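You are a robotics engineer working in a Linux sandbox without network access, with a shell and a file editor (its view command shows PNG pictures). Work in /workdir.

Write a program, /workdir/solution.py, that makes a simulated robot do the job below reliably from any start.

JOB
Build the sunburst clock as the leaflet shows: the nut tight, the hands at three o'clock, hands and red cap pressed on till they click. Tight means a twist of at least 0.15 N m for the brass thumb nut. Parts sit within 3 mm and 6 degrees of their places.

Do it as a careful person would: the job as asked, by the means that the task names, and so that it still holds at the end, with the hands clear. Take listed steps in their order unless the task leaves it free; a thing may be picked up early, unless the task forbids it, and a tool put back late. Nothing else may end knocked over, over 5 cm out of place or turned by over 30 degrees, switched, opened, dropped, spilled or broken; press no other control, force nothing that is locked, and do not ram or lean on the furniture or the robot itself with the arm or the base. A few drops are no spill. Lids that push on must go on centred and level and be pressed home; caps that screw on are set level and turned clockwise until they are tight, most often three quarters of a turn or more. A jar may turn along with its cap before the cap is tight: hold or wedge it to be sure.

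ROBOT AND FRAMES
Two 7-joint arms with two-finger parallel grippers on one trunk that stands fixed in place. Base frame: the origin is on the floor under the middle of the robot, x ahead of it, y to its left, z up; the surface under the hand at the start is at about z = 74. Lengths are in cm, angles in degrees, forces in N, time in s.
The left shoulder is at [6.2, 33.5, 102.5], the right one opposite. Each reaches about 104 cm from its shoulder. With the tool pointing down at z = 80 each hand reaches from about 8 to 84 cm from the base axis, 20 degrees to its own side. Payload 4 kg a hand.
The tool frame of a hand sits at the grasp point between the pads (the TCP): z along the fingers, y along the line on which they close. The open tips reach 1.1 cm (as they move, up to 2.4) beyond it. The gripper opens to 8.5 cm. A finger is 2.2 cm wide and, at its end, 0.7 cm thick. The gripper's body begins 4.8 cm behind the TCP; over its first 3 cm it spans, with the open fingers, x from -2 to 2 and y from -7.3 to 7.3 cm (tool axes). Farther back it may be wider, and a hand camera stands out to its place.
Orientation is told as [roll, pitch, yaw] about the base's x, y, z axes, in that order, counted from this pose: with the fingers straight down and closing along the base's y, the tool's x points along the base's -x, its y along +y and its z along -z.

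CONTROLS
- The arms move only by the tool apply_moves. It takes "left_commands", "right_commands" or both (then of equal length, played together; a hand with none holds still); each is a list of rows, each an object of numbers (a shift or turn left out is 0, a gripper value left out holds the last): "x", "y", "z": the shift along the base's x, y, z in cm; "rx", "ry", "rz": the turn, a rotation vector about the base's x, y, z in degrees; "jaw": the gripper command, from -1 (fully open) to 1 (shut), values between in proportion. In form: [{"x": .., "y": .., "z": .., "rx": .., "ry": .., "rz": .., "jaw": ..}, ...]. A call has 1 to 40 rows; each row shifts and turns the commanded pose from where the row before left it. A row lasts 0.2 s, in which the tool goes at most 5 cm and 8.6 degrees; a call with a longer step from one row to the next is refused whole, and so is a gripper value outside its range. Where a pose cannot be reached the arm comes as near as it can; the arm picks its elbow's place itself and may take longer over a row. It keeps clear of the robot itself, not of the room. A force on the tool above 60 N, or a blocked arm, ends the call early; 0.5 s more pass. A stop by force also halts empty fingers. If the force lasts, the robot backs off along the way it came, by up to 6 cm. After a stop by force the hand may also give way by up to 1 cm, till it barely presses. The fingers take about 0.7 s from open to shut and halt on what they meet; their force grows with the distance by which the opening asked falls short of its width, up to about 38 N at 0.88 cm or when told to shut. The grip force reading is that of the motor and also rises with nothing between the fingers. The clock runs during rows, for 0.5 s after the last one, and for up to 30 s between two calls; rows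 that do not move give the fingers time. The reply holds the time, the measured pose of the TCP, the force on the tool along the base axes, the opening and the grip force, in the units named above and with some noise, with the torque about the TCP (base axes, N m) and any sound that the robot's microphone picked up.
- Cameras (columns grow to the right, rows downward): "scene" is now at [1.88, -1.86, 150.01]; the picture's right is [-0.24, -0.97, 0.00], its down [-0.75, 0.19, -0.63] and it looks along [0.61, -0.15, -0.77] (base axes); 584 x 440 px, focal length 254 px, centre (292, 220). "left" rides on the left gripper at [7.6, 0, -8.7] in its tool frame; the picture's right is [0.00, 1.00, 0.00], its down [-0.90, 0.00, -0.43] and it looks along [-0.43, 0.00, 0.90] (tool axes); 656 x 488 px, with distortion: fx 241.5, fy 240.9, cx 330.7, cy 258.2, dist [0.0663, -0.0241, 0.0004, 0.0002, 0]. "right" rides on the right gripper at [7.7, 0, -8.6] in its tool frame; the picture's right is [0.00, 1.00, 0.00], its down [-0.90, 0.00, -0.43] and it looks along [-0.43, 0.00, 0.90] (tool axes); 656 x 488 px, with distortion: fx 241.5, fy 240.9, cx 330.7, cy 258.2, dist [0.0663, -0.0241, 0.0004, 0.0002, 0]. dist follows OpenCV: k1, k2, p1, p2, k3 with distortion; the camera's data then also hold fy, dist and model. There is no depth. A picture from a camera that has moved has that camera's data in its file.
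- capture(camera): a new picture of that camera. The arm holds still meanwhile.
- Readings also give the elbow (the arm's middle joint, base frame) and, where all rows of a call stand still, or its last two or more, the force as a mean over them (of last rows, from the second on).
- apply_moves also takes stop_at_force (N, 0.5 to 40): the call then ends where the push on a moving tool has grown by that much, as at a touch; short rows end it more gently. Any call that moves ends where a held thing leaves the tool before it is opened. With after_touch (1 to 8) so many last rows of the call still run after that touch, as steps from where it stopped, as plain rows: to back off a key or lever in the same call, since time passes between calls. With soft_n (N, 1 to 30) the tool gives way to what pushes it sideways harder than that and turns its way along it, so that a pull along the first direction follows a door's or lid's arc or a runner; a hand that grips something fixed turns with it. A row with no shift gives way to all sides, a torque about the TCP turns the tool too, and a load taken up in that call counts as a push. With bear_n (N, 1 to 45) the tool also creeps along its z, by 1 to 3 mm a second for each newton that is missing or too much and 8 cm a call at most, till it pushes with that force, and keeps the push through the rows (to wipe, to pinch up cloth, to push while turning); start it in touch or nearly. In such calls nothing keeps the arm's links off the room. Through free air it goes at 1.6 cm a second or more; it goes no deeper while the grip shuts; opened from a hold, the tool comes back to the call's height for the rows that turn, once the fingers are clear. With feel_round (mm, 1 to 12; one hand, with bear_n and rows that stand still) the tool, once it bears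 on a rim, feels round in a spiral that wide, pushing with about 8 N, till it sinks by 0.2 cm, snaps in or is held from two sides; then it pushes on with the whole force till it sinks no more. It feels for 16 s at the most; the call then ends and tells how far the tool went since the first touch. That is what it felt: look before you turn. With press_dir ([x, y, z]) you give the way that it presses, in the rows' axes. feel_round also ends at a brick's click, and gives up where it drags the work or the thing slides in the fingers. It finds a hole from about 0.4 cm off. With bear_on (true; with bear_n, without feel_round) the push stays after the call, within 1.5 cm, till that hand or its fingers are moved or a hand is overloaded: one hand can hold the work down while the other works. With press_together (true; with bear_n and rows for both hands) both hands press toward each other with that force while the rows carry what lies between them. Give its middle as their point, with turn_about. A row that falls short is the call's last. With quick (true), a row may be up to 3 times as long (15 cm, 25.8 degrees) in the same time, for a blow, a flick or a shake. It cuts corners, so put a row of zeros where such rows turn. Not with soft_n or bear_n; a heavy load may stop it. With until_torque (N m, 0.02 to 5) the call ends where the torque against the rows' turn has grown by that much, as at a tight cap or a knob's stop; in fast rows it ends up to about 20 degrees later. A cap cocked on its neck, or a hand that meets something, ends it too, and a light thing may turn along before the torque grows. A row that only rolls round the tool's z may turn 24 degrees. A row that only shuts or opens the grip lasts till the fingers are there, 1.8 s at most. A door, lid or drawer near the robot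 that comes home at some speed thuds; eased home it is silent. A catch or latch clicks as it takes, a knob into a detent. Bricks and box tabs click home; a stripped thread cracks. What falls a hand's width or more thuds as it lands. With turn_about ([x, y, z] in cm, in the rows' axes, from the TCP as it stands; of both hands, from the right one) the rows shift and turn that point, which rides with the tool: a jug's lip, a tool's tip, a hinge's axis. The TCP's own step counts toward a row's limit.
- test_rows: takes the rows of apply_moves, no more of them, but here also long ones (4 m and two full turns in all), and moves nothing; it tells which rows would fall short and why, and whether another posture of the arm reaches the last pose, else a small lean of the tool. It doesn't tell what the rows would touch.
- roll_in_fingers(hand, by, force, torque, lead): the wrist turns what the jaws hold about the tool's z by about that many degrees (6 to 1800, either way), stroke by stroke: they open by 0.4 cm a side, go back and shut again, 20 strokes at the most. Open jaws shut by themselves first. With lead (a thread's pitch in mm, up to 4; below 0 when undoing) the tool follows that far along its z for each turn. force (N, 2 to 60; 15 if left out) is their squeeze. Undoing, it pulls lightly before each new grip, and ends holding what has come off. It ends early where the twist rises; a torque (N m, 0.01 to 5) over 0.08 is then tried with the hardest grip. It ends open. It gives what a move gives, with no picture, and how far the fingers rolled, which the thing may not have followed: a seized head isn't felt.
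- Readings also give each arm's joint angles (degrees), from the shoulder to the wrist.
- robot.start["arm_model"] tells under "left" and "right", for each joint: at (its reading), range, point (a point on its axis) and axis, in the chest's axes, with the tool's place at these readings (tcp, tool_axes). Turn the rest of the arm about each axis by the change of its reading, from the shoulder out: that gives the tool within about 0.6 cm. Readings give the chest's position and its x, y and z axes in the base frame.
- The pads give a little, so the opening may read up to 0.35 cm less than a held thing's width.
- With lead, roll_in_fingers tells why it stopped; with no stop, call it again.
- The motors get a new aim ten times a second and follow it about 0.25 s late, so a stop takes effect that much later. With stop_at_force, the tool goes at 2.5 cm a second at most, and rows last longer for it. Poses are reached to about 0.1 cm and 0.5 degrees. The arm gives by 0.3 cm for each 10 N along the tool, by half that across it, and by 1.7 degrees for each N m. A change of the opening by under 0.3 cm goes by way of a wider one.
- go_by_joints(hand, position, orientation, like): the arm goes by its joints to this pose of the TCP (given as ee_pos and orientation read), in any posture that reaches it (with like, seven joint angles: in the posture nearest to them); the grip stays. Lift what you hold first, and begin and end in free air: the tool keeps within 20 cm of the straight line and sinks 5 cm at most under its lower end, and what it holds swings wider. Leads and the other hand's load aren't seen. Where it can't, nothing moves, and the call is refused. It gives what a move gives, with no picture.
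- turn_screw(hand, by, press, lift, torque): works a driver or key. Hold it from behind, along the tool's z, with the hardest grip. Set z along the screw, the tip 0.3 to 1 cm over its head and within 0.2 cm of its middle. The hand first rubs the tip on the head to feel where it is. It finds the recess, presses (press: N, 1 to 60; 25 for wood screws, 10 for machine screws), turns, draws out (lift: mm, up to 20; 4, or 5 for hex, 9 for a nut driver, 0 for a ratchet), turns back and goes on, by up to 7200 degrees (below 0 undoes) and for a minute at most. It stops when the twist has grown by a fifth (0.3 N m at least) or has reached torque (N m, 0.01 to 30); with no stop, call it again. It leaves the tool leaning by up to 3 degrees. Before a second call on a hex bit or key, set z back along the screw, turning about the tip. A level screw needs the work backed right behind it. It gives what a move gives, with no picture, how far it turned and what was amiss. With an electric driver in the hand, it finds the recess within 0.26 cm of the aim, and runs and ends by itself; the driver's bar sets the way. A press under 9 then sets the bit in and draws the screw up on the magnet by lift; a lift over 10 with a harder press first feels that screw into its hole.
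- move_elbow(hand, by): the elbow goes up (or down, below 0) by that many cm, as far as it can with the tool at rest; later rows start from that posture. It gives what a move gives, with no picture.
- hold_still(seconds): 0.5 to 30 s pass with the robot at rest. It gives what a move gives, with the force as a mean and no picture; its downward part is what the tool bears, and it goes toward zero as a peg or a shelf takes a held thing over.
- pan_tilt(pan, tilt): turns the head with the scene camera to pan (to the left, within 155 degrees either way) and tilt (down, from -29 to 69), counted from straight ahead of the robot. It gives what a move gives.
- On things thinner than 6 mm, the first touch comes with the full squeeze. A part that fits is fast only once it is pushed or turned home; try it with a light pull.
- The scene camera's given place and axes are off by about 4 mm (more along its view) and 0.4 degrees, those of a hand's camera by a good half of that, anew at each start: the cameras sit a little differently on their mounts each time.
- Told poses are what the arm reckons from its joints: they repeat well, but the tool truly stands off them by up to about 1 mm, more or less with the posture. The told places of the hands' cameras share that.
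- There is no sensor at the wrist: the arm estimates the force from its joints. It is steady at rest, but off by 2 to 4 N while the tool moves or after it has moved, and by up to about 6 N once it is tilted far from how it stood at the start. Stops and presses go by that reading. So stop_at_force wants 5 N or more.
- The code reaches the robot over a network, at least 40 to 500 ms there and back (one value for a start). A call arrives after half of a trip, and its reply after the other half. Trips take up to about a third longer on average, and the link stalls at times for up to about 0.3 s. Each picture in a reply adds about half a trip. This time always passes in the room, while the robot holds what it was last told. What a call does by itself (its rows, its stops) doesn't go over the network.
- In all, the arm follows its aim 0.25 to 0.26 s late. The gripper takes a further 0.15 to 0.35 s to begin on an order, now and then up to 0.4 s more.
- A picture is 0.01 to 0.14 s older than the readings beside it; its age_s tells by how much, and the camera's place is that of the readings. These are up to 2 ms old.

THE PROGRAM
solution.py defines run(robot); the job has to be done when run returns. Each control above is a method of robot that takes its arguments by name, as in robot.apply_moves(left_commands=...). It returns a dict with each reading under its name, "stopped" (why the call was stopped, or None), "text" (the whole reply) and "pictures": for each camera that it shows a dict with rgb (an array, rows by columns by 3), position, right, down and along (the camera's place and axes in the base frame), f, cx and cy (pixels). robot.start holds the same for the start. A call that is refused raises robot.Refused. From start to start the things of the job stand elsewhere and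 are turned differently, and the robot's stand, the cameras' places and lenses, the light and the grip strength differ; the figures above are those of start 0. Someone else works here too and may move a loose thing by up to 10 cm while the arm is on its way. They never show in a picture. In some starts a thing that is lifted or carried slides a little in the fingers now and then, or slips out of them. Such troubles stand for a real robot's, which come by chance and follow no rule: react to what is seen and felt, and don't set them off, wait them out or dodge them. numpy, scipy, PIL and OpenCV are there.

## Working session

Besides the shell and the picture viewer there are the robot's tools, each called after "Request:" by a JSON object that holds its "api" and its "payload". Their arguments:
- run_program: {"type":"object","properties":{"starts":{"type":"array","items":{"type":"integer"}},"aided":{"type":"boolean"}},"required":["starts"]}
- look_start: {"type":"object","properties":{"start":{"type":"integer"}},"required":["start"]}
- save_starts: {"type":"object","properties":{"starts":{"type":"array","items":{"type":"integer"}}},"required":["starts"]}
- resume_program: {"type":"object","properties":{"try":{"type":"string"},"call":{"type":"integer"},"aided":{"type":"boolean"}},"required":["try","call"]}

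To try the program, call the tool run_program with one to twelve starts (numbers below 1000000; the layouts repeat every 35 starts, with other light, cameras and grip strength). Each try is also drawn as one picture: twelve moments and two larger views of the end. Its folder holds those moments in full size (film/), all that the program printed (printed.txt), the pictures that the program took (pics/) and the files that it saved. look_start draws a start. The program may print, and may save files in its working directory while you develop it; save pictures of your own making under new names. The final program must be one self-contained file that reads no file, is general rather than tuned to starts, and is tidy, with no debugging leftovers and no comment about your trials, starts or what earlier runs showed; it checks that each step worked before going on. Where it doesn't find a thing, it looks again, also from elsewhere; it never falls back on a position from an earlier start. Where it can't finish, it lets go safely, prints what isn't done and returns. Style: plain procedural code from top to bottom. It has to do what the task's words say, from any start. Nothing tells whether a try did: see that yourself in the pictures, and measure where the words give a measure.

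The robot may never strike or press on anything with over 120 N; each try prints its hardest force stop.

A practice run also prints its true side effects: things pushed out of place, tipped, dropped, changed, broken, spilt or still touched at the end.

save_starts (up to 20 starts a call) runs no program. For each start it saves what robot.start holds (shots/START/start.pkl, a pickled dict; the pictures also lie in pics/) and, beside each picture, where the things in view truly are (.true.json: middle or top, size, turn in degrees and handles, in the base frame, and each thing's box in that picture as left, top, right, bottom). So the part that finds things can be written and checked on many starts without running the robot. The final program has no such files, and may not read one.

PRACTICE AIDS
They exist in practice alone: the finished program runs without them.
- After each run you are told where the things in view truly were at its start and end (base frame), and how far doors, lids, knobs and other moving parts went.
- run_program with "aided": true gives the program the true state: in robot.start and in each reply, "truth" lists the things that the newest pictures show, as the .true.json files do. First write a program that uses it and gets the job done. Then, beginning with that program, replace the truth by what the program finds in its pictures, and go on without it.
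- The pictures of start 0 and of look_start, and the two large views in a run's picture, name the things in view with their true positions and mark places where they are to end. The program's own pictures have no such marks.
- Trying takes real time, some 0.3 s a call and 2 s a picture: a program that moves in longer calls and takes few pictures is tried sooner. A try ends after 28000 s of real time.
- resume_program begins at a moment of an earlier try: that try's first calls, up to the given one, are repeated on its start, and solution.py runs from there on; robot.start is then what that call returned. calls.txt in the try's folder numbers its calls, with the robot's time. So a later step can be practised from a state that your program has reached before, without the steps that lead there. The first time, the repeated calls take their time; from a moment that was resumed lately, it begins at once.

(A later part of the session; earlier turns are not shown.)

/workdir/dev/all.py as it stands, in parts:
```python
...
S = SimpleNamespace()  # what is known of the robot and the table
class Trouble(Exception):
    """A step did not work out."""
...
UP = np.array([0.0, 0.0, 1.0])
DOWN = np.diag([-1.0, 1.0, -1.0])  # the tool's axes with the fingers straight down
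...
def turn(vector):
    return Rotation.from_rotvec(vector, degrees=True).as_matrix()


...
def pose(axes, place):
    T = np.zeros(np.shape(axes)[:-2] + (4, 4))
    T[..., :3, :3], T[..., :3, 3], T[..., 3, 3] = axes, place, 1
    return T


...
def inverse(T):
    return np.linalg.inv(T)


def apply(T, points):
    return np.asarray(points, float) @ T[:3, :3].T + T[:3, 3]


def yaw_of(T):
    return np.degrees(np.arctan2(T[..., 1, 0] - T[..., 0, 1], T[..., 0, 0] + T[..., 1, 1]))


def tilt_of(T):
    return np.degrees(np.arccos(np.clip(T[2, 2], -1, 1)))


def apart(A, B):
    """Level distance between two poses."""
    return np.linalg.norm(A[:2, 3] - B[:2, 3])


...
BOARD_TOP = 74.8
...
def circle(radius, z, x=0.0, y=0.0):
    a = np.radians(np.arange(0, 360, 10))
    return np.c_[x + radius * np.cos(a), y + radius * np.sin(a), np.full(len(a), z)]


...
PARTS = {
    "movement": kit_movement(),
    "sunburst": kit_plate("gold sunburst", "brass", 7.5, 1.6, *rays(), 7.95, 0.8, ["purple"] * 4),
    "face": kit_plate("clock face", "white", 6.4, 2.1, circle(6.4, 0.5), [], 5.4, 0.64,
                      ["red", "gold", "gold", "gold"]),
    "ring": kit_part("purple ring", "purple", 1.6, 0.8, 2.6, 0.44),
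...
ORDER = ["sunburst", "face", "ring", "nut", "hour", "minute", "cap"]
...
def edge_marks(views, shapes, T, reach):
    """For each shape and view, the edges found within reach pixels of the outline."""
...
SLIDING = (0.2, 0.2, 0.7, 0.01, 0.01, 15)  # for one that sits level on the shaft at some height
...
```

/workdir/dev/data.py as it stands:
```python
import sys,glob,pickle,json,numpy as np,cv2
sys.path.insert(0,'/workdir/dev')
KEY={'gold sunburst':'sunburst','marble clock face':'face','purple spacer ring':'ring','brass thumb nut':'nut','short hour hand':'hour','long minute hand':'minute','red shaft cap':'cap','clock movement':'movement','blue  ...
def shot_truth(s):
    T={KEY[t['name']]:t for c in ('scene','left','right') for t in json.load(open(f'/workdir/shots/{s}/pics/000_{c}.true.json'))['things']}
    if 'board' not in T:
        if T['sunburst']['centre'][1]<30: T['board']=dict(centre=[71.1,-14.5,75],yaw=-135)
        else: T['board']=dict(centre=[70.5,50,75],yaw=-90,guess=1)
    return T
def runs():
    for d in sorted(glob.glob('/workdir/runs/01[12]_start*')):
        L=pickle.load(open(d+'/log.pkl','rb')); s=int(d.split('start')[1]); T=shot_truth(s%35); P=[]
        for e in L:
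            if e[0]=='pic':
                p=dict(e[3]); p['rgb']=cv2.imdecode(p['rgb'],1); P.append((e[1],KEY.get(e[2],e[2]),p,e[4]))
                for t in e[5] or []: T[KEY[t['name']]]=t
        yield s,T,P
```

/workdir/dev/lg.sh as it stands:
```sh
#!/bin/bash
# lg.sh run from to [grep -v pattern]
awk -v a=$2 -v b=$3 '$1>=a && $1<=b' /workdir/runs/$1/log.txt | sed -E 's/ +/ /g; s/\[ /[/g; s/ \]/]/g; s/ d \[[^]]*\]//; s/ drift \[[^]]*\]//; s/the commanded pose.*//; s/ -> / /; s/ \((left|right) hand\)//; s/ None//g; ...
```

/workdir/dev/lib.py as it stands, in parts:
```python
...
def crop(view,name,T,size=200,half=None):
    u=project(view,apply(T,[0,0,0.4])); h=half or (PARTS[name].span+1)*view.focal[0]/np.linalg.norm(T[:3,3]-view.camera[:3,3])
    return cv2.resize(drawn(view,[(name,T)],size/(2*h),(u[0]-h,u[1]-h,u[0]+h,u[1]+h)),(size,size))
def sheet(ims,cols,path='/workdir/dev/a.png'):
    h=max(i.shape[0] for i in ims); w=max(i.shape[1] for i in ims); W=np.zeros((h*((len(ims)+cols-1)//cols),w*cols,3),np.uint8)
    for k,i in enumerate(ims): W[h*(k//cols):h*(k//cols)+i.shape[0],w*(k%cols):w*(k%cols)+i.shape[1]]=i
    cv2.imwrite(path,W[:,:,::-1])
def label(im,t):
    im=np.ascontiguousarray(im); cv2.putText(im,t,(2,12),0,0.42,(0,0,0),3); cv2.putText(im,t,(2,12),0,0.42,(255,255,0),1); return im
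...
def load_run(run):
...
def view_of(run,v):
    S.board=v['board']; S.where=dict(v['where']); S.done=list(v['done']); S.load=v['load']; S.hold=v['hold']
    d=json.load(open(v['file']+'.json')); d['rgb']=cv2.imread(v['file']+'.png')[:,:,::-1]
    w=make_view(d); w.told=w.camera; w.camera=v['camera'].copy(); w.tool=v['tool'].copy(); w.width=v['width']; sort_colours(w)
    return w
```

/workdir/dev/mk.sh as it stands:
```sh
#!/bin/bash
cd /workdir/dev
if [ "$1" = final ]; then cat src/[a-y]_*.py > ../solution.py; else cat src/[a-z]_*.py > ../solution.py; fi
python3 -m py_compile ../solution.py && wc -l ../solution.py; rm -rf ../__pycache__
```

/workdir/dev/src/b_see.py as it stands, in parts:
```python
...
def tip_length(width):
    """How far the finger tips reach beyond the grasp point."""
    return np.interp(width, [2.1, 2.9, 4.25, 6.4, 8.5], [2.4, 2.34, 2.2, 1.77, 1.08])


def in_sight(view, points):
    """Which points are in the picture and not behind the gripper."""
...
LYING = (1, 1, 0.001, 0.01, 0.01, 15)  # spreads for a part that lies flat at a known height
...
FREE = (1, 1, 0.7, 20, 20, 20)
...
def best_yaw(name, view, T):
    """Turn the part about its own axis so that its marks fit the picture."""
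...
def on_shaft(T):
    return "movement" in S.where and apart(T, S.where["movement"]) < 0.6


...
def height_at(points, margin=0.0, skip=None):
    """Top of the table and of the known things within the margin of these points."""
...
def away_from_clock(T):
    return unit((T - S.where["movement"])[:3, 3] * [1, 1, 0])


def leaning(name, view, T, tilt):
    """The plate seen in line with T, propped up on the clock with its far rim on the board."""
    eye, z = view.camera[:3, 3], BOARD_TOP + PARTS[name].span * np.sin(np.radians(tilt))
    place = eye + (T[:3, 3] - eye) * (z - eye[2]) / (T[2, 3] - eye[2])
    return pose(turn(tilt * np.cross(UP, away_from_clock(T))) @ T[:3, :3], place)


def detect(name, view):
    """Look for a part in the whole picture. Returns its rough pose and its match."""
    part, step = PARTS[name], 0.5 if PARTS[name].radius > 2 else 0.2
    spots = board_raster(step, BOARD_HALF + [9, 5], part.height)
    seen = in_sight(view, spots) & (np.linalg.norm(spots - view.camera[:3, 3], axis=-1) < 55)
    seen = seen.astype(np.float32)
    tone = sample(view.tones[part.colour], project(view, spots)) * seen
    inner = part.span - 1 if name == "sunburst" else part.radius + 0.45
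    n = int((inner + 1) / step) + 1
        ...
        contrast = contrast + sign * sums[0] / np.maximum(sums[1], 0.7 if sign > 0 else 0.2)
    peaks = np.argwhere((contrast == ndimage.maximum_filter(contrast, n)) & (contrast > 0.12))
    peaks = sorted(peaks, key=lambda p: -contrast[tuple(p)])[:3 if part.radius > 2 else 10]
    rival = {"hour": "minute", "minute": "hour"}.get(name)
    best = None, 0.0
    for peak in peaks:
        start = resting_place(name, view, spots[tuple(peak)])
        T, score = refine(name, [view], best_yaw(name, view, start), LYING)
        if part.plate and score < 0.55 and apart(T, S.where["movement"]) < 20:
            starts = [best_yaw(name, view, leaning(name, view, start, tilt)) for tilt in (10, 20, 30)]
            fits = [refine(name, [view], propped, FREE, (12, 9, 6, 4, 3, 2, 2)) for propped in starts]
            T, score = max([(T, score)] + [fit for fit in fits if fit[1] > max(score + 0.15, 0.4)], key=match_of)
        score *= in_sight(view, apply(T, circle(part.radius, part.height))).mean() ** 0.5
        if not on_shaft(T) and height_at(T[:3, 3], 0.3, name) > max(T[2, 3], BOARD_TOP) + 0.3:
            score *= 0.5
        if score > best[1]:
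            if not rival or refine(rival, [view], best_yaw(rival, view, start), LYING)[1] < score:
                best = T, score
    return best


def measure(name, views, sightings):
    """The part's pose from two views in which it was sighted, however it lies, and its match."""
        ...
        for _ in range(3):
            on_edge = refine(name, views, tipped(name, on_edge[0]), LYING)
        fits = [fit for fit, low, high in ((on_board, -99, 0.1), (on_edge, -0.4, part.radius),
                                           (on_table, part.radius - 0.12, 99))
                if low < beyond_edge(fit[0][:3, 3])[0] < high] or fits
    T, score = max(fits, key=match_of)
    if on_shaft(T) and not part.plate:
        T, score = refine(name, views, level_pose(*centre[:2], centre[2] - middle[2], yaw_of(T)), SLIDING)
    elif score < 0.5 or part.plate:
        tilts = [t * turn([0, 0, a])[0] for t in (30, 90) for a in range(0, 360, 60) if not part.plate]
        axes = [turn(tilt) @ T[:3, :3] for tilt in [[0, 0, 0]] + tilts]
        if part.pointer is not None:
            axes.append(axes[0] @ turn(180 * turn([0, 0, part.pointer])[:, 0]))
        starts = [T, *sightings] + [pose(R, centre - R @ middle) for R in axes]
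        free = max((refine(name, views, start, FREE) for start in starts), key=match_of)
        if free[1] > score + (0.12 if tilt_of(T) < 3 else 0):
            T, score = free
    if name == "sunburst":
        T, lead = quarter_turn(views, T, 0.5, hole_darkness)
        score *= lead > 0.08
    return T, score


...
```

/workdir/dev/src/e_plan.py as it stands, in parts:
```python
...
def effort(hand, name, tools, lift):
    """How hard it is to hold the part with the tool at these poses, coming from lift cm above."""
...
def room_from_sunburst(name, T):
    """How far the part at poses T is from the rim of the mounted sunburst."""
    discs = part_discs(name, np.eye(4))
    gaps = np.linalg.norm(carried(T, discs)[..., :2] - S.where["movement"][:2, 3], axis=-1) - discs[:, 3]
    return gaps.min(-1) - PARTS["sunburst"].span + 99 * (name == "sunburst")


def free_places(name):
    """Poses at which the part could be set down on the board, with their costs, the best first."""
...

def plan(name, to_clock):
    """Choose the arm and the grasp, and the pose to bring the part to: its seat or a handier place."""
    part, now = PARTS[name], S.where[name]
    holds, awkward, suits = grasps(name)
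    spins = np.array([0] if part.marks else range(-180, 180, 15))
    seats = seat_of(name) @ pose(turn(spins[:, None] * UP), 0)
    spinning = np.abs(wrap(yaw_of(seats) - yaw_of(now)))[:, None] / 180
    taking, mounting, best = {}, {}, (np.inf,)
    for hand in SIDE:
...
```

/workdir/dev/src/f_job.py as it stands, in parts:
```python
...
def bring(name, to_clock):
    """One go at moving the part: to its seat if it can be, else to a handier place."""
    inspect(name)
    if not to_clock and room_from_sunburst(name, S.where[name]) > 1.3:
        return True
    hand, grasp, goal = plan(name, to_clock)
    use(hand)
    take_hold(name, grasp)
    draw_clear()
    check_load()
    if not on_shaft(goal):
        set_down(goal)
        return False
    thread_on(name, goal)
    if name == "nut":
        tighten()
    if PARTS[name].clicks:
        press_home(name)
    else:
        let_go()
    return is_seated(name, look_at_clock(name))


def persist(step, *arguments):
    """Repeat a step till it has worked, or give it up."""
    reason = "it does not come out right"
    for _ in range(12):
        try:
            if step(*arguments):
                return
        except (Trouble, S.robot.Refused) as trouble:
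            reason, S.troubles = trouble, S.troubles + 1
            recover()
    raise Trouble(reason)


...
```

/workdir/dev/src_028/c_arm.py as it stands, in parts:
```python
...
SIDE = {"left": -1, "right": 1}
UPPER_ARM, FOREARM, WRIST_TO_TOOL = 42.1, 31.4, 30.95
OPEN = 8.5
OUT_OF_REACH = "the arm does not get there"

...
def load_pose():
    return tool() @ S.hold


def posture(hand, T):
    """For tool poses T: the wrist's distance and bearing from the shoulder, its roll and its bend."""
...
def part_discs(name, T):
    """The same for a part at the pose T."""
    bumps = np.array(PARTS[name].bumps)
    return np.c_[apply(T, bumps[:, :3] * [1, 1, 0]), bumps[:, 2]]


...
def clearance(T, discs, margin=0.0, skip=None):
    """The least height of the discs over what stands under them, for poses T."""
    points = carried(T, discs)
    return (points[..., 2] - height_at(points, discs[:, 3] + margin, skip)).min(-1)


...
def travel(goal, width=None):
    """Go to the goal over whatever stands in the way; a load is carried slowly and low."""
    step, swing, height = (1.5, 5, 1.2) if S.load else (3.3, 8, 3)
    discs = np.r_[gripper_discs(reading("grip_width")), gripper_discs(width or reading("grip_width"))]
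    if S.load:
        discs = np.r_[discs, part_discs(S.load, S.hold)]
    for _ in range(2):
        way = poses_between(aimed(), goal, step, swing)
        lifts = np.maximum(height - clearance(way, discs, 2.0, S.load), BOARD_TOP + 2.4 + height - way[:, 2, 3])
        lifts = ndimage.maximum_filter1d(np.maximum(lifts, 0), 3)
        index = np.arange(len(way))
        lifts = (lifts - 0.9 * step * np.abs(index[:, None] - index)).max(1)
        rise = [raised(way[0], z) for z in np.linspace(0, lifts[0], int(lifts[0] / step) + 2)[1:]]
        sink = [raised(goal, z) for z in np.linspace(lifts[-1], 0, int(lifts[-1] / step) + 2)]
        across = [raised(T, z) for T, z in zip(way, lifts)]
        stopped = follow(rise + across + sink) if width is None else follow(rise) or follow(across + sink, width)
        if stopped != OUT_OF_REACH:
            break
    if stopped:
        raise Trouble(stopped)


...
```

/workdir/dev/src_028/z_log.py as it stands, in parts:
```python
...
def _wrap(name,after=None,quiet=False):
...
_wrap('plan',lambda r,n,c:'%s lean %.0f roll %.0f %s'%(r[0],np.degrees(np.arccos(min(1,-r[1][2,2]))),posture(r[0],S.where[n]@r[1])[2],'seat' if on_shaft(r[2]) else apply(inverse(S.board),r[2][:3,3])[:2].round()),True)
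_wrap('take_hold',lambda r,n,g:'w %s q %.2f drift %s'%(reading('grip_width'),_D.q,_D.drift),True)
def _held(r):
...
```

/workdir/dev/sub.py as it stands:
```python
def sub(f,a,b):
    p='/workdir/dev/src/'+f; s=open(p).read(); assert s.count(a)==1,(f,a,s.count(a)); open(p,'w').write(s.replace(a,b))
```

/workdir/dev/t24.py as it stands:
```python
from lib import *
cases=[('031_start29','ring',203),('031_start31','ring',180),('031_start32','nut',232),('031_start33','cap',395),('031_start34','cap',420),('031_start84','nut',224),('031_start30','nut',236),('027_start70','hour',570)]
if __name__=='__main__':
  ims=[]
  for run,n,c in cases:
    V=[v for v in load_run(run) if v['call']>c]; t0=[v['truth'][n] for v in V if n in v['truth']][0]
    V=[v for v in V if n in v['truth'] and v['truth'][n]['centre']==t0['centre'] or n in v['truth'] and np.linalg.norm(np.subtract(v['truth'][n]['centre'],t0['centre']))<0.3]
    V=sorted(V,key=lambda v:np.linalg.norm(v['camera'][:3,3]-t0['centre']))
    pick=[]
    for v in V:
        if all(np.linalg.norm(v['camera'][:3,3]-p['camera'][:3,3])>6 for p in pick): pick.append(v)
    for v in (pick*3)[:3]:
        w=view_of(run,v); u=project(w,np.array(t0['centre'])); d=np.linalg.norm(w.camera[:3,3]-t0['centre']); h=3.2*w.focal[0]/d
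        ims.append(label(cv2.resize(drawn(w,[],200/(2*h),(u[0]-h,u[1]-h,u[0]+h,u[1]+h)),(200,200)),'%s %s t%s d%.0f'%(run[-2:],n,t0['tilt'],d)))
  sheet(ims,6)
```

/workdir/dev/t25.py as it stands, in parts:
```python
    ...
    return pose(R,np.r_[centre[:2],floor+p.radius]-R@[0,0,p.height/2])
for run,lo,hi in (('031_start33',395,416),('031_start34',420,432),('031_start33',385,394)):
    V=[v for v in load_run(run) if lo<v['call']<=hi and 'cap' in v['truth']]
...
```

View /workdir/dev/a.png

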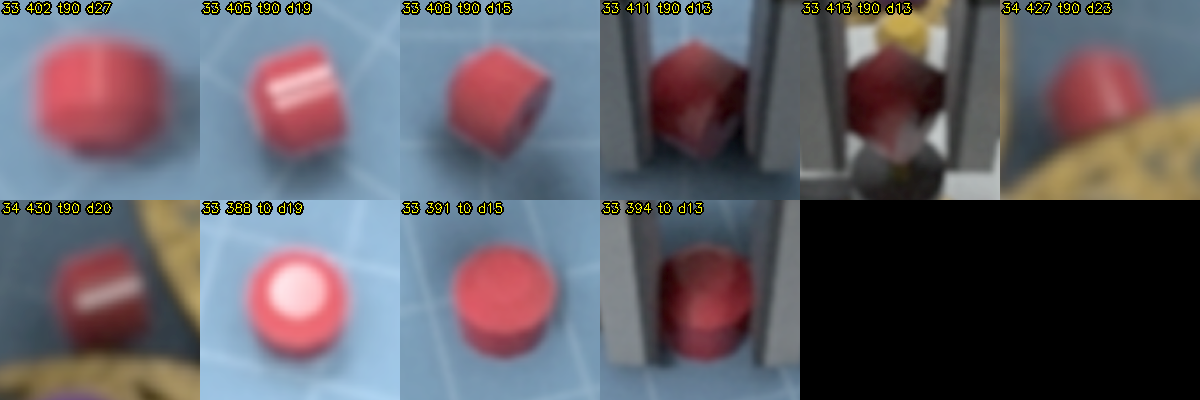

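```bash
cd /workdir/dev && python3 - <<'E'
from sub import sub
s=open('src/b_see.py').read()
sub('b_see.py',s[s.index('def leaning(name'):s.index('def detect(name')],'''def on_rim(name, centre, yaw):
    """The part standing on its rim, with its x axis up."""
    axes = turn(yaw * UP) @ turn([0, -90, 0])
    return pose(axes, centre - axes @ [0, 0, PARTS[name].height / 2])


def tumbled(name, view, T):
    """Other ways in which a part seen at the flat pose T may lie: propped on the clock, or on its rim."""
    part, eye = PARTS[name], view.camera[:3, 3]
    sight = apply(T, [0, 0, part.height / 2]) - eye

    def in_line(z):
        return eye + sight * (z - eye[2]) / sight[2]

    if not part.plate:
        return [T] + [on_rim(name, in_line(T[2, 3] + part.radius), yaw) for yaw in range(0, 180, 30)]
    return [pose(turn(tilt * np.cross(UP, away_from_clock(T))) @ T[:3, :3],
                 in_line(BOARD_TOP + part.span * np.sin(np.radians(tilt)))) for tilt in (10, 20, 30)]


''')
s=open('src/b_see.py').read()
sub('b_see.py',s[s.index('        if part.plate and score < 0.55 and apart'):s.index('        if score > best[1]:\n            if not rival')],'''        buried = not on_shaft(T) and height_at(T[:3, 3], 0.3, name) > max(T[2, 3], BOARD_TOP) + 0.3
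        if buried and not part.plate:
            score *= 0.5
        elif S.troubles and score < 0.55 and name in ORDER:
            fits = [refine(name, [view], best_yaw(name, view, other), FREE, (12, 9, 6, 4, 3, 2, 2))
                    for other in tumbled(name, view, start)]
            T, score = max([(T, score)] + [fit for fit in fits if fit[1] > max(score + 0.15, 0.45)], key=match_of)
        score *= in_sight(view, apply(T, circle(part.radius, part.height))).mean() ** 0.5
''')
s=open('src/b_see.py').read()
sub('b_see.py',s[s.index('    elif score < 0.5 or part.plate:'):s.index('    if name == "sunburst":\n        T, lead')],'''    elif score < 0.5 or part.plate or tilt_of(T) > 60:
        tilts = [30 * turn(a * UP)[0] for a in range(0, 360, 60) if not part.plate]
        axes = [turn(tilt) @ turn(yaw_of(T) * UP) for tilt in [[0, 0, 0]] + tilts]
        if part.pointer is not None:
            axes.append(axes[0] @ turn(180 * turn(part.pointer * UP)[:, 0]))
        starts = [T, *sightings] + [pose(R, centre - R @ middle) for R in axes]
        free = max((refine(name, views, start, FREE) for start in starts), key=match_of)
        if free[1] > score + (0.12 if tilt_of(T) < 3 else 0):
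            T, score = free
    if S.troubles and not part.marks and not on_shaft(T):
        centre = apply(T, middle) if tilt_of(T) > 60 else np.r_[centre[:2], T[2, 3] + part.radius]
        standing = max((refine(name, views, on_rim(name, centre, yaw), LYING) for yaw in range(0, 360, 30)),
                       key=match_of)
        if standing[1] > score + 0.1 or tilt_of(T) > 60:
            T, score = standing
''')
sub('e_plan.py','''def plan(name, to_clock):''','''def plan_righting(name):
    """For a part on its rim: the arm, the grasp, and a leaning pose from which it settles on its base."""
    part = PARTS[name]
    grasp = pose(turn([0, 90, 0]) @ DOWN, [tip_length(part.width) - 0.55, 0, part.height / 2 + 0.45])
    costs, places = (np.array(column) for column in zip(*free_places(name)))
    places = places @ pose(turn([0, -30, 0]), [0, 0, 0.15 + part.radius / 2])
    costs[clearance(places @ grasp, WRIST_DISCS) < 1] = np.inf
    totals = {hand: effort(hand, name, S.where[name] @ grasp[None], 3) + effort(hand, name, places @ grasp, 3)
              + costs + 2 * (hand != S.main) for hand in SIDE}
    hand = min(SIDE, key=lambda hand: totals[hand].min())
    if np.isinf(totals[hand].min()):
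        raise Trouble(f"the {part.title} cannot be set upright where it lies")
    return hand, grasp, places[totals[hand].argmin()]


def plan(name, to_clock):''')
sub('c_arm.py','''OPEN = 8.5
''','''WRIST_DISCS = np.array([(-4, 0, -8, 6), (-5, 0, -14, 6), (-6, 0, -22, 7)])  # under a strongly leaning hand
OPEN = 8.5
''')
sub('c_arm.py','''        discs = np.r_[discs, part_discs(S.load, S.hold)]
''','''        discs = np.r_[discs, part_discs(S.load, S.hold)]
        height += PARTS[S.load].radius * np.linalg.norm(load_pose()[2, :2])
''')
sub('f_job.py','''    if not to_clock and room_from_sunburst(name, S.where[name]) > 1.3:
        return True
    hand, grasp, goal = plan(name, to_clock)
''','''    if tilt_of(S.where[name]) > 60 and not PARTS[name].marks:
        hand, grasp, goal = plan_righting(name)
    elif to_clock or room_from_sunburst(name, S.where[name]) < 1.3:
        hand, grasp, goal = plan(name, to_clock)
    else:
        return True
''')
sub('f_job.py','''    reason = "it does not come out right"
''','''    reason, S.troubles = "it does not come out right", 0
''')
sub('z_log.py',"_wrap('take_hold'","_wrap('plan_righting',lambda r,n:'%s roll %.0f to %s'%(r[0],posture(r[0],S.where[n]@r[1])[2],apply(inverse(S.board),r[2][:3,3])[:2].round()),True)\n_wrap('take_hold'")
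E
echo 'S.troubles=0' >> lib.py
cat > t26.py <<'E'
from lib import *
from t24 import cases
import sys,time
S.troubles=1
for run,n,c in cases+[('031_start70','hour',272),('031_start34','minute',331),('027_start70','nut',505),('031_start84','ring',163)]:
    V=[v for v in load_run(run) if v['call']>c][:6]; t=[v['truth'][n] for v in V if n in v['truth']][0]
    V=[v for v in V if v['width']>8 and not v['load']][:4]; vs=[]; out=[]; t0=time.time()
    e=lambda T:np.linalg.norm(apply(T,{'hour':(1.4,0,.4),'minute':(0,2.25,.4)}.get(n,[0,0,PARTS[n].height/2]))-t['centre'])
    for v in V:
        w=view_of(run,v); T,q=detect(n,w)
        out.append('-' if T is None else 'e%.1f t%.0f q%.2f'%(e(T),tilt_of(T),q))
        if T is not None and q>0.4: vs.append((w,T))
        if len(vs)==2:
            T,q=measure(n,*zip(*vs)); out.append('=> e%.2f t%.0f top %.0f q%.2f'%(e(T),tilt_of(T),np.degrees(np.arctan2(T[1,2],T[0,2])),q)); vs=[]
    print(run[-2:],n,'t',t['tilt'],':',' | '.join(out),'%.0fs'%(time.time()-t0))
E
python3 t26.py
cat > t27.py <<'E'
from lib import *
import sys
S.troubles=1; _refine=refine
for n in sys.argv[1:]:
  out=[]
  for d in sorted(glob.glob('/workdir/runs/02[56]_*')):
    run=d.split('/')[-1]; L=open(d+'/log.txt').read().split('\n'); V=load_run(run)
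    i=[k for k,l in enumerate(L) if l.endswith(f'bring {n} True')][-1]; c=int([l for l in L[i:] if 'measure' in l][0].split()[0])
    V=[v for v in V if v['call']<=c][-2:]; ws=[view_of(run,v) for v in V]; s=[detect(n,w)[0] for w in ws]
    rim=[]
    def refine(name,views,T,*a):
        r=_refine(name,views,T,*a)
        if len(views)==2 and tilt_of(T)>85: rim.append(r[1])
        return r
    T,q=measure(n,ws,s); refine=_refine; out.append('%.2f%+.2f%s'%(q,max(rim or [0])-q,'' if tilt_of(T)<3 else '(t%.0f)'%tilt_of(T)))
  print(n,' '.join(out))
E
python3 t27.py cap nut ring
```

```text
29 ring t 90 : e0.4 t91 q0.58 | e0.8 t90 q0.54 | => e0.40 t90 top 143 q0.52 | e0.4 t92 q0.59 | e0.6 t87 q0.62 | => e0.38 t90 top -36 q0.54 4s
31 ring t 26 : e1.2 t0 q0.37 | e1.2 t0 q0.33 | e1.2 t0 q0.40 | e1.5 t0 q0.28 2s
32 nut t 90 : e4.7 t98 q0.61 | e14.7 t94 q0.58 | => e4.23 t90 top -90 q0.00 | e4.8 t104 q0.58 | e13.7 t100 q0.55 | => e4.58 t90 top 148 q0.35 6s
33 cap t 90 : e0.3 t0 q0.81 | e0.2 t0 q0.72 | => e0.05 t90 top -33 q0.94 | e23.6 t0 q0.21 0s
34 cap t 90 : e1.0 t76 q0.75 | e1.5 t97 q0.78 | => e0.09 t90 top -97 q0.70 | e0.6 t69 q0.75 | e1.6 t96 q0.79 | => e0.15 t90 top -108 q0.64 1s
84 nut t 38 : e0.4 t36 q0.70 | e11.7 t86 q0.55 | => e0.09 t37 top 87 q0.71 | e3.8 t34 q0.62 | e3.2 t46 q0.58 | => e3.64 t35 top 179 q0.47 6s
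30 nut t 180 : e0.2 t0 q0.72 | e1.3 t11 q0.77 | => e0.17 t0 top -137 q0.60 | e0.2 t0 q0.85 | e0.2 t0 q0.62 | => e0.17 t0 top 180 q0.62 6s
70 hour t 180 : e2.2 t0 q0.52 | e2.2 t0 q0.58 | => e0.53 t11 top 15 q0.67 | e0.3 t17 q0.69 | e2.2 t0 q0.56 | => e0.33 t17 top 53 q0.56 8s
70 hour t 0 : e0.7 t3 q0.65 | e2.2 t0 q0.42 | => e0.69 t3 top 130 q0.53 4s
34 minute t 11 : e0.6 t0 q0.71 | e0.6 t0 q0.78 | => e0.09 t9 top 166 q0.72 | e11.6 t0 q0.77 5s
70 nut t 30 : e0.6 t0 q0.78 | e0.7 t0 q0.63 | => e0.62 t0 top 35 q0.53 2s
84 ring t 24 : e0.6 t0 q0.77 | e0.6 t0 q0.68 | => e0.60 t0 top 54 q0.55 | e4.4 t0 q0.84 2s
cap 0.81-0.81 0.73-0.73 0.79-0.79(t90) 0.81-0.81(t90) 0.80-0.80(t90) 0.82-0.82(t90) 0.74-0.74 0.79-0.79(t90) 0.80-0.80(t90) 0.80-0.80 0.79-0.79(t90) 0.80-0.80(t90) 0.83-0.83(t90) 0.80-0.80(t90) 0.86-0.86 0.76-0.76 0.75-0.75 0.82-0.82(t90) 0.80-0.80(t90) 0.69-0.69 0.70-0.70 0.92-0.92 0.79-0.79(t90) 0.84-0.84(t90)
nut 0.66-0.66 0.62-0.62 0.66-0.66 0.65-0.65 0.67-0.67 0.67-0.67 0.63-0.63 0.64-0.64 0.69-0.69 0.63-0.63 0.65-0.65 0.65-0.65 0.67-0.67 0.70-0.70 0.65-0.65 0.67-0.67 0.69-0.69 0.61-0.61 0.65-0.65 0.66-0.66 0.64-0.64 0.63-0.63 0.69-0.69 0.66-0.66
ring 0.87-0.87 0.87-0.87 0.84-0.84 0.82-0.82 0.88-0.88 0.90-0.90 0.79-0.79 0.85-0.85 0.83-0.83 0.88-0.88 0.86-0.86 0.87-0.87 0.87-0.87 0.86-0.86 0.76-0.76 0.87-0.87 0.84-0.84 0.90-0.90 0.83-0.83 0.89-0.89 0.81-0.81 0.89-0.89 0.80-0.80 0.88-0.88
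```

```bash
cd /workdir/dev && cat > t27.py <<'E'
from lib import *
import sys
def rms(n,ws,T):
    m=edge_marks(ws,PARTS[n].shapes,T,3); g=np.concatenate([x[3] for x in m]); w=np.concatenate([x[4] for x in m]); return np.sqrt((w*g*g).sum()/w.sum()),(w*g).sum()/w.sum()
n='cap'; cases=[]
for d in sorted(glob.glob('/workdir/runs/02[56]_*')):
    run=d.split('/')[-1]; L=open(d+'/log.txt').read().split('\n')
    i=[k for k,l in enumerate(L) if l.endswith(f'bring {n} True')][-1]; cases.append((run,int([l for l in L[i:] if 'measure' in l][0].split()[0])))
for run,c in cases+[('031_start33',405),('031_start34',430)]:
    V=[v for v in load_run(run) if v['call']<=c][-2:]; ws=[view_of(run,v) for v in V]; s=[detect(n,w)[0] for w in ws]
    T,q=measure(n,ws,s)
    if tilt_of(T)>3: print(run,'tilted');continue
    c=apply(T,[0,0,.6]); c[2]=T[2,3]+.75
    B,b=max((refine(n,ws,on_rim(n,c,a),LYING) for a in range(0,360,30)),key=match_of)
    print(run[4:],'up %.2f'%q,'rms %.2f mean %.2f'%rms(n,ws,T),'| side %.2f'%b,'rms %.2f mean %.2f'%rms(n,ws,B))
E
python3 t27.py
```

```text
start10 up 0.81 rms 0.91 mean -0.66 | side 0.83 rms 0.80 mean -0.15
start11 up 0.73 rms 1.13 mean -0.78 | side 0.81 rms 0.85 mean -0.12
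start12 up 0.68 rms 1.33 mean -0.98 | side 0.79 rms 0.95 mean -0.40
start13 up 0.70 rms 1.05 mean -0.84 | side 0.82 rms 0.84 mean -0.28
start15 up 0.69 rms 1.32 mean -0.97 | side 0.80 rms 0.94 mean -0.37
start16 up 0.71 rms 1.24 mean -0.87 | side 0.82 rms 0.78 mean -0.22
start2 up 0.74 rms 1.04 mean -0.80 | side 0.82 rms 0.83 mean -0.23
start4 up 0.68 rms 1.36 mean -0.99 | side 0.80 rms 0.94 mean -0.38
start6 up 0.70 rms 1.27 mean -0.96 | side 0.80 rms 0.87 mean -0.28
start7 up 0.80 rms 0.91 mean -0.69 | side 0.82 rms 0.80 mean -0.11
start8 up 0.67 rms 1.40 mean -1.02 | side 0.79 rms 0.90 mean -0.33
start9 up 0.67 rms 1.32 mean -0.98 | side 0.80 rms 0.94 mean -0.42
start17 up 0.72 rms 1.22 mean -0.86 | side 0.83 rms 0.77 mean -0.21
start18 up 0.70 rms 1.27 mean -0.95 | side 0.80 rms 0.91 mean -0.40
start19 up 0.86 rms 0.50 mean -0.44 | side 0.78 rms 0.85 mean -0.03
start20 up 0.76 rms 1.10 mean -0.80 | side 0.82 rms 0.83 mean -0.16
start21 up 0.75 rms 1.08 mean -0.80 | side 0.83 rms 0.77 mean -0.14
start22 up 0.69 rms 1.33 mean -0.95 | side 0.82 rms 0.83 mean -0.29
start23 up 0.69 rms 1.33 mean -0.98 | side 0.80 rms 0.94 mean -0.38
start24 up 0.69 rms 1.06 mean -0.66 | side 0.70 rms 1.16 mean -0.28
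start25 up 0.70 rms 1.31 mean -0.90 | side 0.79 rms 0.93 mean -0.40
start26 up 0.92 rms 0.46 mean -0.24 | side 0.77 rms 0.89 mean 0.24
start27 up 0.68 rms 1.31 mean -0.98 | side 0.79 rms 0.90 mean -0.43
start28 up 0.71 rms 1.17 mean -0.82 | side 0.83 rms 0.78 mean -0.17
start33 up 0.67 rms 1.18 mean -0.74 | side 0.93 rms 0.44 mean -0.16
031_start34 tilted
```

```bash
cd /workdir/dev && cat > t28.py <<'E'
from lib import *
n='cap'; ims=[]
for run in ('025_start12','025_start4','026_start19','026_start26','025_start10','026_start23'):
    L=open(f'/workdir/runs/{run}/log.txt').read().split('\n')
    i=[k for k,l in enumerate(L) if l.endswith(f'bring {n} True')][-1]; c=int([l for l in L[i:] if 'measure' in l][0].split()[0])
    V=[v for v in load_run(run) if v['call']<=c][-2:]; ws=[view_of(run,v) for v in V]; s=[detect(n,w)[0] for w in ws]
    T,q=measure(n,ws,s); print(run,T[:3,3].round(2),V[-1]['truth'][n]['centre'],[round(refine(n,[w],T,LYING)[1],2) for w in ws],apply(refine(n,ws,T,SLIDING)[0],[0,0,0]).round(2))
    ims+=[label(crop(w,n,T,200,18),run[4:]) for w in ws]
sheet(ims,6)
E
python3 t28.py
```

```text
025_start12 [ 43.62 -25.09  74.8 ] [43.6, -25.0, 75.4] [np.float64(0.69), np.float64(0.73)] [ 43.59 -25.1   74.66]
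025_start4 [ 37.62 -27.96  74.8 ] [37.5, -27.9, 75.4] [np.float64(0.66), np.float64(0.68)] [ 37.6  -27.97  74.65]
026_start19 [58.82  6.78 74.  ] [58.9, 6.7, 74.6] [np.float64(0.87), np.float64(0.91)] [58.8   6.78 73.91]
026_start26 [62.44 40.07 80.99] [62.5, 40.0, 81.7] [np.float64(0.94), np.float64(0.92)] [62.44 40.07 80.99]
025_start10 [ 47.26 -33.18  74.8 ] [47.2, -33.1, 75.4] [np.float64(0.8), np.float64(0.84)] [ 47.24 -33.18  74.7 ]
026_start23 [ 42.51 -30.91  74.8 ] [42.8, -31.5, 75.4] [np.float64(0.7), np.float64(0.7)] [ 42.48 -30.9   74.65]
```

View /workdir/dev/a.png

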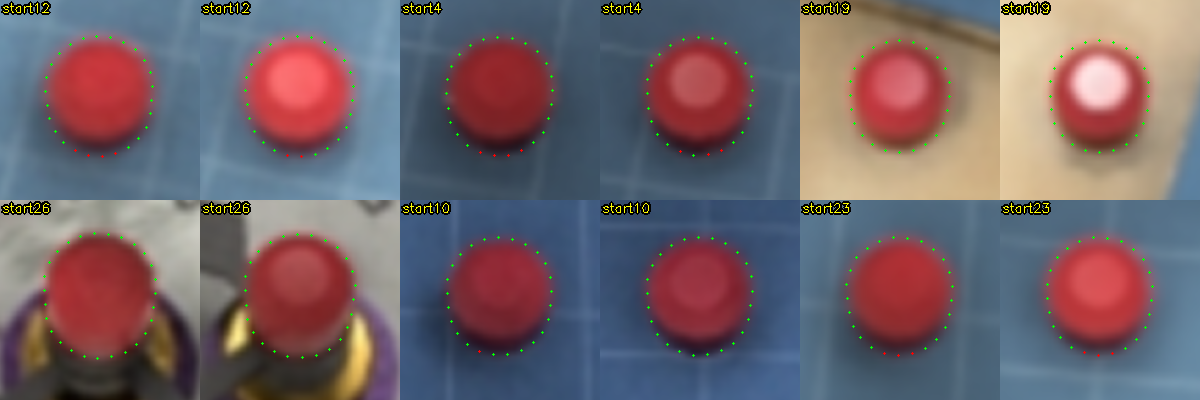

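```bash
cd /workdir/dev && python3 - <<'E'
from sub import sub
s=open('src/b_see.py').read()
sub('b_see.py',s[s.index('    if not part.plate:\n        return [T] + [on_rim'):s.index('def detect(name')],'''    if part.plate:
        return [pose(turn(tilt * np.cross(UP, away_from_clock(T))) @ T[:3, :3],
                     in_line(BOARD_TOP + part.span * np.sin(np.radians(tilt)))) for tilt in (10, 20, 30)]
    if part.marks or apart(T, S.where["movement"]) < PARTS["sunburst"].span:
        return []
    return [on_rim(name, in_line(T[2, 3] + part.radius), yaw) for yaw in range(0, 180, 30)]


''')
s=open('src/b_see.py').read()
sub('b_see.py',s[s.index('        buried = not on_shaft'):s.index('        if score > best[1]:\n            if not rival')],'''        if S.troubles and score < 0.55:
            fits = [refine(name, [view], best_yaw(name, view, other), FREE, (12, 9, 6, 4, 3, 2, 2))
                    for other in tumbled(name, view, start)]
            T, score = max([(T, score)] + [fit for fit in fits if fit[1] > max(score + 0.15, 0.45)], key=match_of)
        score *= in_sight(view, apply(T, circle(part.radius, part.height))).mean() ** 0.5
        if not on_shaft(T) and height_at(T[:3, 3], 0.3, name) > max(T[2, 3], BOARD_TOP) + 0.3:
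            score *= 0.5
''')
sub('b_see.py','standing[1] > score + 0.1 or','standing[1] > score + 0.16 or')
E
python3 t26.py | cut -c1-200; grep -n "bring cap\|bring ring\|bring nut" ../runs/029_start145/log.txt; ./mkresume.sh 029_start145 192 'for n,spins in (("cap",(0,100,200,290,40,150)),):
  for spin in spins:
    try:
        S.troubles=1
        inspect(n)
        if tilt_of(S.where[n])<60:
            hand,grasp,goal=plan(n,True); use(hand); take_hold(n,grasp); check_load()
            a=pose(turn((180+posture(S.hand,aimed())[1]+((spin%90)-45))*UP)@turn([0,62,0])@DOWN,apply(S.board,[22+spin/50,-2,2.6]))
            travel(a); let_go()
        _p("TROUBLE tipped")
        for k in range(3):
            inspect(n)
            if tilt_of(S.where[n])<60: break
            hand,grasp,goal=plan_righting(n); use(hand); take_hold(n,grasp); check_load(); set_down(goal)
    except Trouble: recover()'
```

```text
29 ring t 90 : e0.4 t91 q0.58 | e0.8 t90 q0.54 | => e0.40 t90 top 143 q0.52 | e0.4 t92 q0.59 | e0.6 t87 q0.62 | => e0.38 t90 top -36 q0.54 4s
31 ring t 26 : e1.2 t0 q0.37 | e1.2 t0 q0.33 | e1.2 t0 q0.40 | e1.5 t0 q0.28 1s
32 nut t 90 : e13.9 t0 q0.47 | e6.6 t0 q0.50 | => e14.26 t10 top -106 q0.35 | e9.5 t0 q0.49 | e9.8 t0 q0.49 | => e9.64 t2 top 85 q0.50 2s
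33 cap t 90 : e0.3 t0 q0.81 | e0.2 t0 q0.72 | => e0.05 t90 top -33 q0.94 | e23.6 t0 q0.21 0s
34 cap t 90 : e2.1 t0 q0.45 | e2.1 t0 q0.41 | => e0.19 t90 top 90 q0.66 | e2.1 t0 q0.42 | e2.1 t0 q0.40 | => e0.12 t59 top -164 q0.60 1s
84 nut t 38 : e7.1 t0 q0.52 | e13.9 t0 q0.34 | e7.1 t0 q0.55 | => e7.12 t0 top -119 q0.50 | e7.4 t0 q0.54 1s
30 nut t 180 : e0.2 t0 q0.72 | e2.4 t0 q0.31 | e0.2 t0 q0.85 | => e0.16 t0 top -158 q0.72 | e0.2 t0 q0.62 1s
70 hour t 180 : e2.2 t0 q0.52 | e2.2 t0 q0.58 | => e0.53 t11 top 15 q0.67 | e2.2 t0 q0.41 | e2.2 t0 q0.56 | => e0.51 t13 top 26 q0.63 2s
70 hour t 0 : e2.2 t0 q0.49 | e2.2 t0 q0.42 | => e0.34 t0 top 30 q0.59 1s
34 minute t 11 : e0.6 t0 q0.71 | e0.6 t0 q0.78 | => e0.09 t9 top 166 q0.72 | e11.6 t0 q0.77 1s
70 nut t 30 : e0.6 t0 q0.78 | e0.7 t0 q0.63 | => e0.62 t0 top 35 q0.53 1s
84 ring t 24 : e0.6 t0 q0.77 | e0.6 t0 q0.68 | => e0.60 t0 top 54 q0.55 | e4.4 t0 q0.84 1s
27: 76   161 bring ring True
36:100   212 bring nut True
77:199   593 bring cap True
```

Request:
{"api": "resume_program", "payload": {"try": "029_start145", "call": 199, "aided": true}}

```text
start 145: the program ran to its end; ended at 862 s after 132 calls; force stops 0; side effects: none; picture: runs/033_start145/film.png
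truly, at the start (base frame, cm): gold sunburst middle [62.9, 68.2, 75.7], turned -71.0 degrees; marble clock face middle [75.1, 1.0, 75.7], turned 0.0 degrees; purple spacer ring middle [55.1, 3.4, 75.2], turned 65.0 degrees; brass thumb nut middle [65.0, -1.7, 75.2], turned -166.0 degrees; short hour hand middle [50.8, 25.7, 75.2], turned 89.0 degrees; long minute hand middle [49.6, 16.7, 75.2], turned 1.0 degrees; red shaft cap middle [60.5, 9.1, 75.4], turned -14.0 degrees; blue project board middle [65.5, 40.0, 75.0], turned -90.0 degrees; clock movement middle [67.5, 40.0, 78.3], turned -90.0 degrees
truly, at the end (base frame, cm): gold sunburst middle [67.5, 40.0, 77.3], turned -92.0 degrees; marble clock face middle [67.5, 40.0, 77.8], turned -92.0 degrees; purple spacer ring middle [67.5, 40.0, 77.8], turned 63.0 degrees; brass thumb nut middle [67.5, 40.0, 78.7], turned 177.0 degrees; long minute hand middle [69.8, 39.9, 80.7], turned -91.0 degrees; red shaft cap middle [64.9, 13.6, 75.6], turned -128.0 degrees; blue project board middle [65.5, 40.0, 75.0], turned -90.0 degrees
done ['sunburst', 'face', 'ring', 'nut', 'hour'] t 862 cpu 6 calls 132
18 631 TROUBLE tipped
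57 716 TROUBLE tipped
96 802 TROUBLE tipped
```

```bash
cd /workdir && dev/lg.sh $(ls runs | tail -1) 0 999 | grep -v "plan left\|set_down\|recover" | sed 's/ err \[[^]]*\]//' | cut -c1-130
```

```text
 8 606 measure [60.51 9.14 75.4] y-90.0 t0.0 | true [60.5, 9.1, 75.4] -14.0 0 q 0.72
 13 616 take_hold w 1.45 q 0.86
 14 616 check_load [60.49 9.16 75.39] y-90.1 t0.0 | true [60.5, 9.1, 75.5] -14.0 0 q 0.94 h [-0.01 -0.01 2.65]
 18 631 TROUBLE tipped
 24 643 measure [63.62 16.55 75.55] y-74.6 t90.0 | true [63.6, 16.6, 75.6] -163.0 90 q 0.90
 24 643 plan_righting left roll 58 to [24. -2.]
 29 653 take_hold w 1.45 q 0.92
 30 653 check_load [63.58 16.59 75.56] y-79.4 t90.0 | true [63.6, 16.6, 75.5] -163.0 90 q 0.88 h [-1. -0.1 1.82]
 32 659 check_load [63.55 16.31 76.84] y-104.3 t30.2 | true [63.6, 16.4, 76.9] 127.0 31 q 0.90 h [-1.02 -0.08 1.78]
 33 661 lower gap 0.00 z 75.33
 41 679 measure [63.62 15.98 75.4] y-90.0 t0.0 | true [63.6, 16.0, 75.4] 123.0 0 q 0.70
 47 691 measure [63.62 15.98 75.4] y-90.0 t0.0 | true [63.6, 16.0, 75.4] 123.0 0 q 0.71
 52 701 take_hold w 1.47 q 0.89
 53 701 check_load [63.61 16.06 75.39] y-90.0 t0.0 | true [63.6, 16.0, 75.4] 123.0 0 q 0.94 h [0.03 -0.03 2.63]
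 57 716 TROUBLE tipped
 63 727 measure [64.84 15.19 75.55] y-50.2 t90.0 | true [64.8, 15.2, 75.6] 38.0 90 q 0.77
 63 727 plan_righting left roll 33 to [26. -0.]
 68 739 take_hold w 1.45 q 0.92
 69 739 check_load [64.82 15.18 75.55] y-58.6 t89.9 | true [64.8, 15.2, 75.6] 38.0 90 q 0.81 h [-1.08 -0.1 1.89]
 71 746 check_load [65.62 14.32 76.86] y-109.8 t30.1 | true [65.6, 14.3, 76.9] -30.0 31 q 0.92 h [-1.1 -0.08 1.86]
 72 748 lower gap 0.01 z 75.34
 80 766 measure [65.58 13.89 75.4] y-90.0 t0.0 | true [65.6, 13.9, 75.4] -33.0 0 q 0.69
 86 778 measure [65.57 13.89 75.4] y-90.0 t0.0 | true [65.6, 13.9, 75.4] -33.0 0 q 0.71
 91 788 take_hold w 1.47 q 0.89
 92 788 check_load [65.54 13.95 75.36] y-90.0 t0.0 | true [65.5, 13.9, 75.4] -33.0 0 q 0.93 h [0.03 -0.03 2.64]
 96 802 TROUBLE tipped
```

```bash
cd /workdir && tail -22 runs/033_start145/log.txt | cut -c1-170; tail -38 runs/033_start145/calls.txt | tr '\n' ';' | cut -c1-900
```

```text
 47   691   measure -> [63.62 15.98 75.4 ] yaw -90.0 tilt 0.0 | true [63.6, 16.0, 75.4] 123.0 0 err [ 0.02 -0.02 -0.  ] q 0.71
 47   691   plan -> left lean 0 roll 73 seat
 52   701   take_hold -> w 1.47 q 0.89 drift [ 0.05 -0.   -0.03]
 53   701   check_load -> [63.61 16.06 75.39] yaw -90.0 tilt 0.0 | true [63.6, 16.0, 75.4] 123.0 0 err [ 0.01  0.06 -0.01] q 0.94 h [ 0.03 -0.03  2.63] d [ 0.03  0.   -0.
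 57   716 TROUBLE tipped
 63   727   measure -> [64.84 15.19 75.55] yaw -50.2 tilt 90.0 | true [64.8, 15.2, 75.6] 38.0 90 err [ 0.04 -0.01 -0.05] q 0.77
 63   727   plan_righting -> left roll 33 to [26. -0.]
 68   739   take_hold -> w 1.45 q 0.92 drift [ 0.06  0.02 -0.03]
 69   739   check_load -> [64.82 15.18 75.55] yaw -58.6 tilt 89.9 | true [64.8, 15.2, 75.6] 38.0 90 err [ 0.02 -0.02 -0.05] q 0.81 h [-1.08 -0.1   1.89] d [ 0.04  0.04 -0
 69   739 set_down
 71   746     check_load -> [65.62 14.32 76.86] yaw -109.8 tilt 30.1 | true [65.6, 14.3, 76.9] -30.0 31 err [ 0.02  0.02 -0.04] q 0.92 h [-1.1  -0.08  1.86] d [ 0.03  0. 
 72   748     lower -> gap 0.01 z 75.34
 80   766   measure -> [65.58 13.89 75.4 ] yaw -90.0 tilt 0.0 | true [65.6, 13.9, 75.4] -33.0 0 err [-0.02 -0.01 -0.  ] q 0.69
 86   778   measure -> [65.57 13.89 75.4 ] yaw -90.0 tilt 0.0 | true [65.6, 13.9, 75.4] -33.0 0 err [-0.03 -0.01 -0.  ] q 0.71
 86   778   plan -> left lean 0 roll 72 seat
 91   788   take_hold -> w 1.47 q 0.89 drift [0.06 0.01 0.01]
 92   788   check_load -> [65.54 13.95 75.36] yaw -90.0 tilt 0.0 | true [65.5, 13.9, 75.4] -33.0 0 err [ 0.04  0.05 -0.04] q 0.93 h [ 0.03 -0.03  2.64] d [ 0.04 -0.   -0.
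 96   802 TROUBLE tipped
103   817 recover
112   831 recover
121   845 recover
130   860 recover
294 800.3 s apply_moves;295 802.2 s apply_moves;296 803.5 s apply_moves;297 809.2 s apply_moves;298 809.3 s capture;299 810.8 s apply_moves;300 814.3 s apply_moves;301 815.6 s apply_moves;302 816.9 s apply_moves;303 817.7 s apply_moves;304 819.0 s apply_moves;305 820.3 s apply_moves;306 824.0 s apply_moves;307 824.1 s capture;308 825.6 s apply_moves;309 828.7 s apply_moves;310 830.0 s apply_moves;311 831.0 s apply_moves;312 831.9 s apply_moves;313 833.2 s apply_moves;314 834.5 s apply_moves;315 838.2 s apply_moves;316 838.3 s capture;317 839.8 s apply_moves;318 843.0 s apply_moves;319 844.3 s apply_moves;320 845.4 s apply_moves;321 846.3 s apply_moves;322 847.6 s apply_moves;323 849.0 s apply_moves;324 852.6 s apply_moves;325 852.8 s capture;326 854.3 s apply_moves;327 857.4 s apply_moves;328 858.7 s apply_moves;329 859.8 s apply_moves;330 860.6 s apply_moves;331 861.9 s apply_moves;
```

```bash
cd /workdir && dev/mkresume.sh 033_start145 999 'print(reading("joint angles"),reading("elbow"),reading("ee_pos"),reading("orientation"),posture(S.hand,tool()))
_send=send
def sp(rows,**o):
    r=_send(rows,**o); print(len(rows),r,reading("joint angles"),reading("ee_pos"),reading("orientation"),S.reply["text"].split("t: ")[0][:200]); return r
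globals()["send"]=sp
try: go_to_see(np.array([64.9,13.6,74.8]),135,[1.2,0,8.8])
except Trouble as e: print(e)
unfold(); print(reading("joint angles"))
go_to_see(np.array([64.9,13.6,74.8]),135,[1.2,0,8.8])'
```

```text
(no output)
```

Request:
{"api": "resume_program", "payload": {"try": "033_start145", "call": 299, "aided": true}}

```text
start 145: the program ran to its end; ended at 837 s after 9 calls; force stops 0; side effects: none; picture: runs/034_start145/film.png
truly, at the start (base frame, cm): gold sunburst middle [62.9, 68.2, 75.7], turned -71.0 degrees; marble clock face middle [75.1, 1.0, 75.7], turned 0.0 degrees; purple spacer ring middle [55.1, 3.4, 75.2], turned 65.0 degrees; brass thumb nut middle [65.0, -1.7, 75.2], turned -166.0 degrees; short hour hand middle [50.8, 25.7, 75.2], turned 89.0 degrees; long minute hand middle [49.6, 16.7, 75.2], turned 1.0 degrees; red shaft cap middle [60.5, 9.1, 75.4], turned -14.0 degrees; blue project board middle [65.5, 40.0, 75.0], turned -90.0 degrees; clock movement middle [67.5, 40.0, 78.3], turned -90.0 degrees
truly, at the end (base frame, cm): gold sunburst middle [67.5, 40.0, 77.3], turned -92.0 degrees; marble clock face middle [67.5, 40.0, 77.8], turned -92.0 degrees; purple spacer ring middle [67.5, 40.0, 77.8], turned 63.0 degrees; brass thumb nut middle [67.5, 40.0, 78.7], turned 177.0 degrees; long minute hand middle [69.8, 39.9, 80.7], turned -91.0 degrees; red shaft cap middle [64.9, 13.6, 75.6], turned -128.0 degrees; blue project board middle [65.5, 40.0, 75.0], turned -90.0 degrees
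[  31.2   53.5   29.6   62.2  155.   -70.1 -118.7] [ 35.4   15.92 127.21] [64.73 13.55 85.31] [1.000e-01 0.000e+00 1.152e+02] (np.float64(63.386958110934245), np.float64(-18.786959899377774), np.float64(226.01304010062222), np.float64(66.87975446166286))
3 None [  31.2   53.5   29.6   62.2  155.   -70.1 -118.7] [64.73 13.55 85.31] [1.000e-01 0.000e+00 1.152e+02] 
17 the arm does not get there [  47.2   82.6  106.1   65.6   89.8 -107.8 -175.4] [63.84 13.14 85.24] [ 4.000e-01 -1.000e-01 -1.652e+02] 
3 None [  47.1   82.6  106.    65.6   89.8 -107.7 -175.4] [63.84 13.16 85.25] [ 4.000e-01 -1.000e-01 -1.652e+02] 
7 the arm does not get there [  47.1   82.6  106.    65.6   89.8 -107.7 -175.4] [63.84 13.16 85.24] [ 4.000e-01 -1.000e-01 -1.652e+02] 
the arm does not get there
[-15.9  16.2   3.2  99.3  -1.   64.5 -70.5]
3 None [-15.9  16.1   3.2  99.3  -1.   64.5 -70.5] [44.2  45.51 98.47] [  0.1   0.  -90.1] 
18 None [ 12.3  51.8 -14.6  63.1  12.5  66.6 -53. ] [63.86 13.04 85.28] [-1.000e-01 -1.000e-01 -1.536e+02] 
done ['sunburst', 'face', 'ring', 'nut', 'hour'] t 837 cpu 0 calls 9
```

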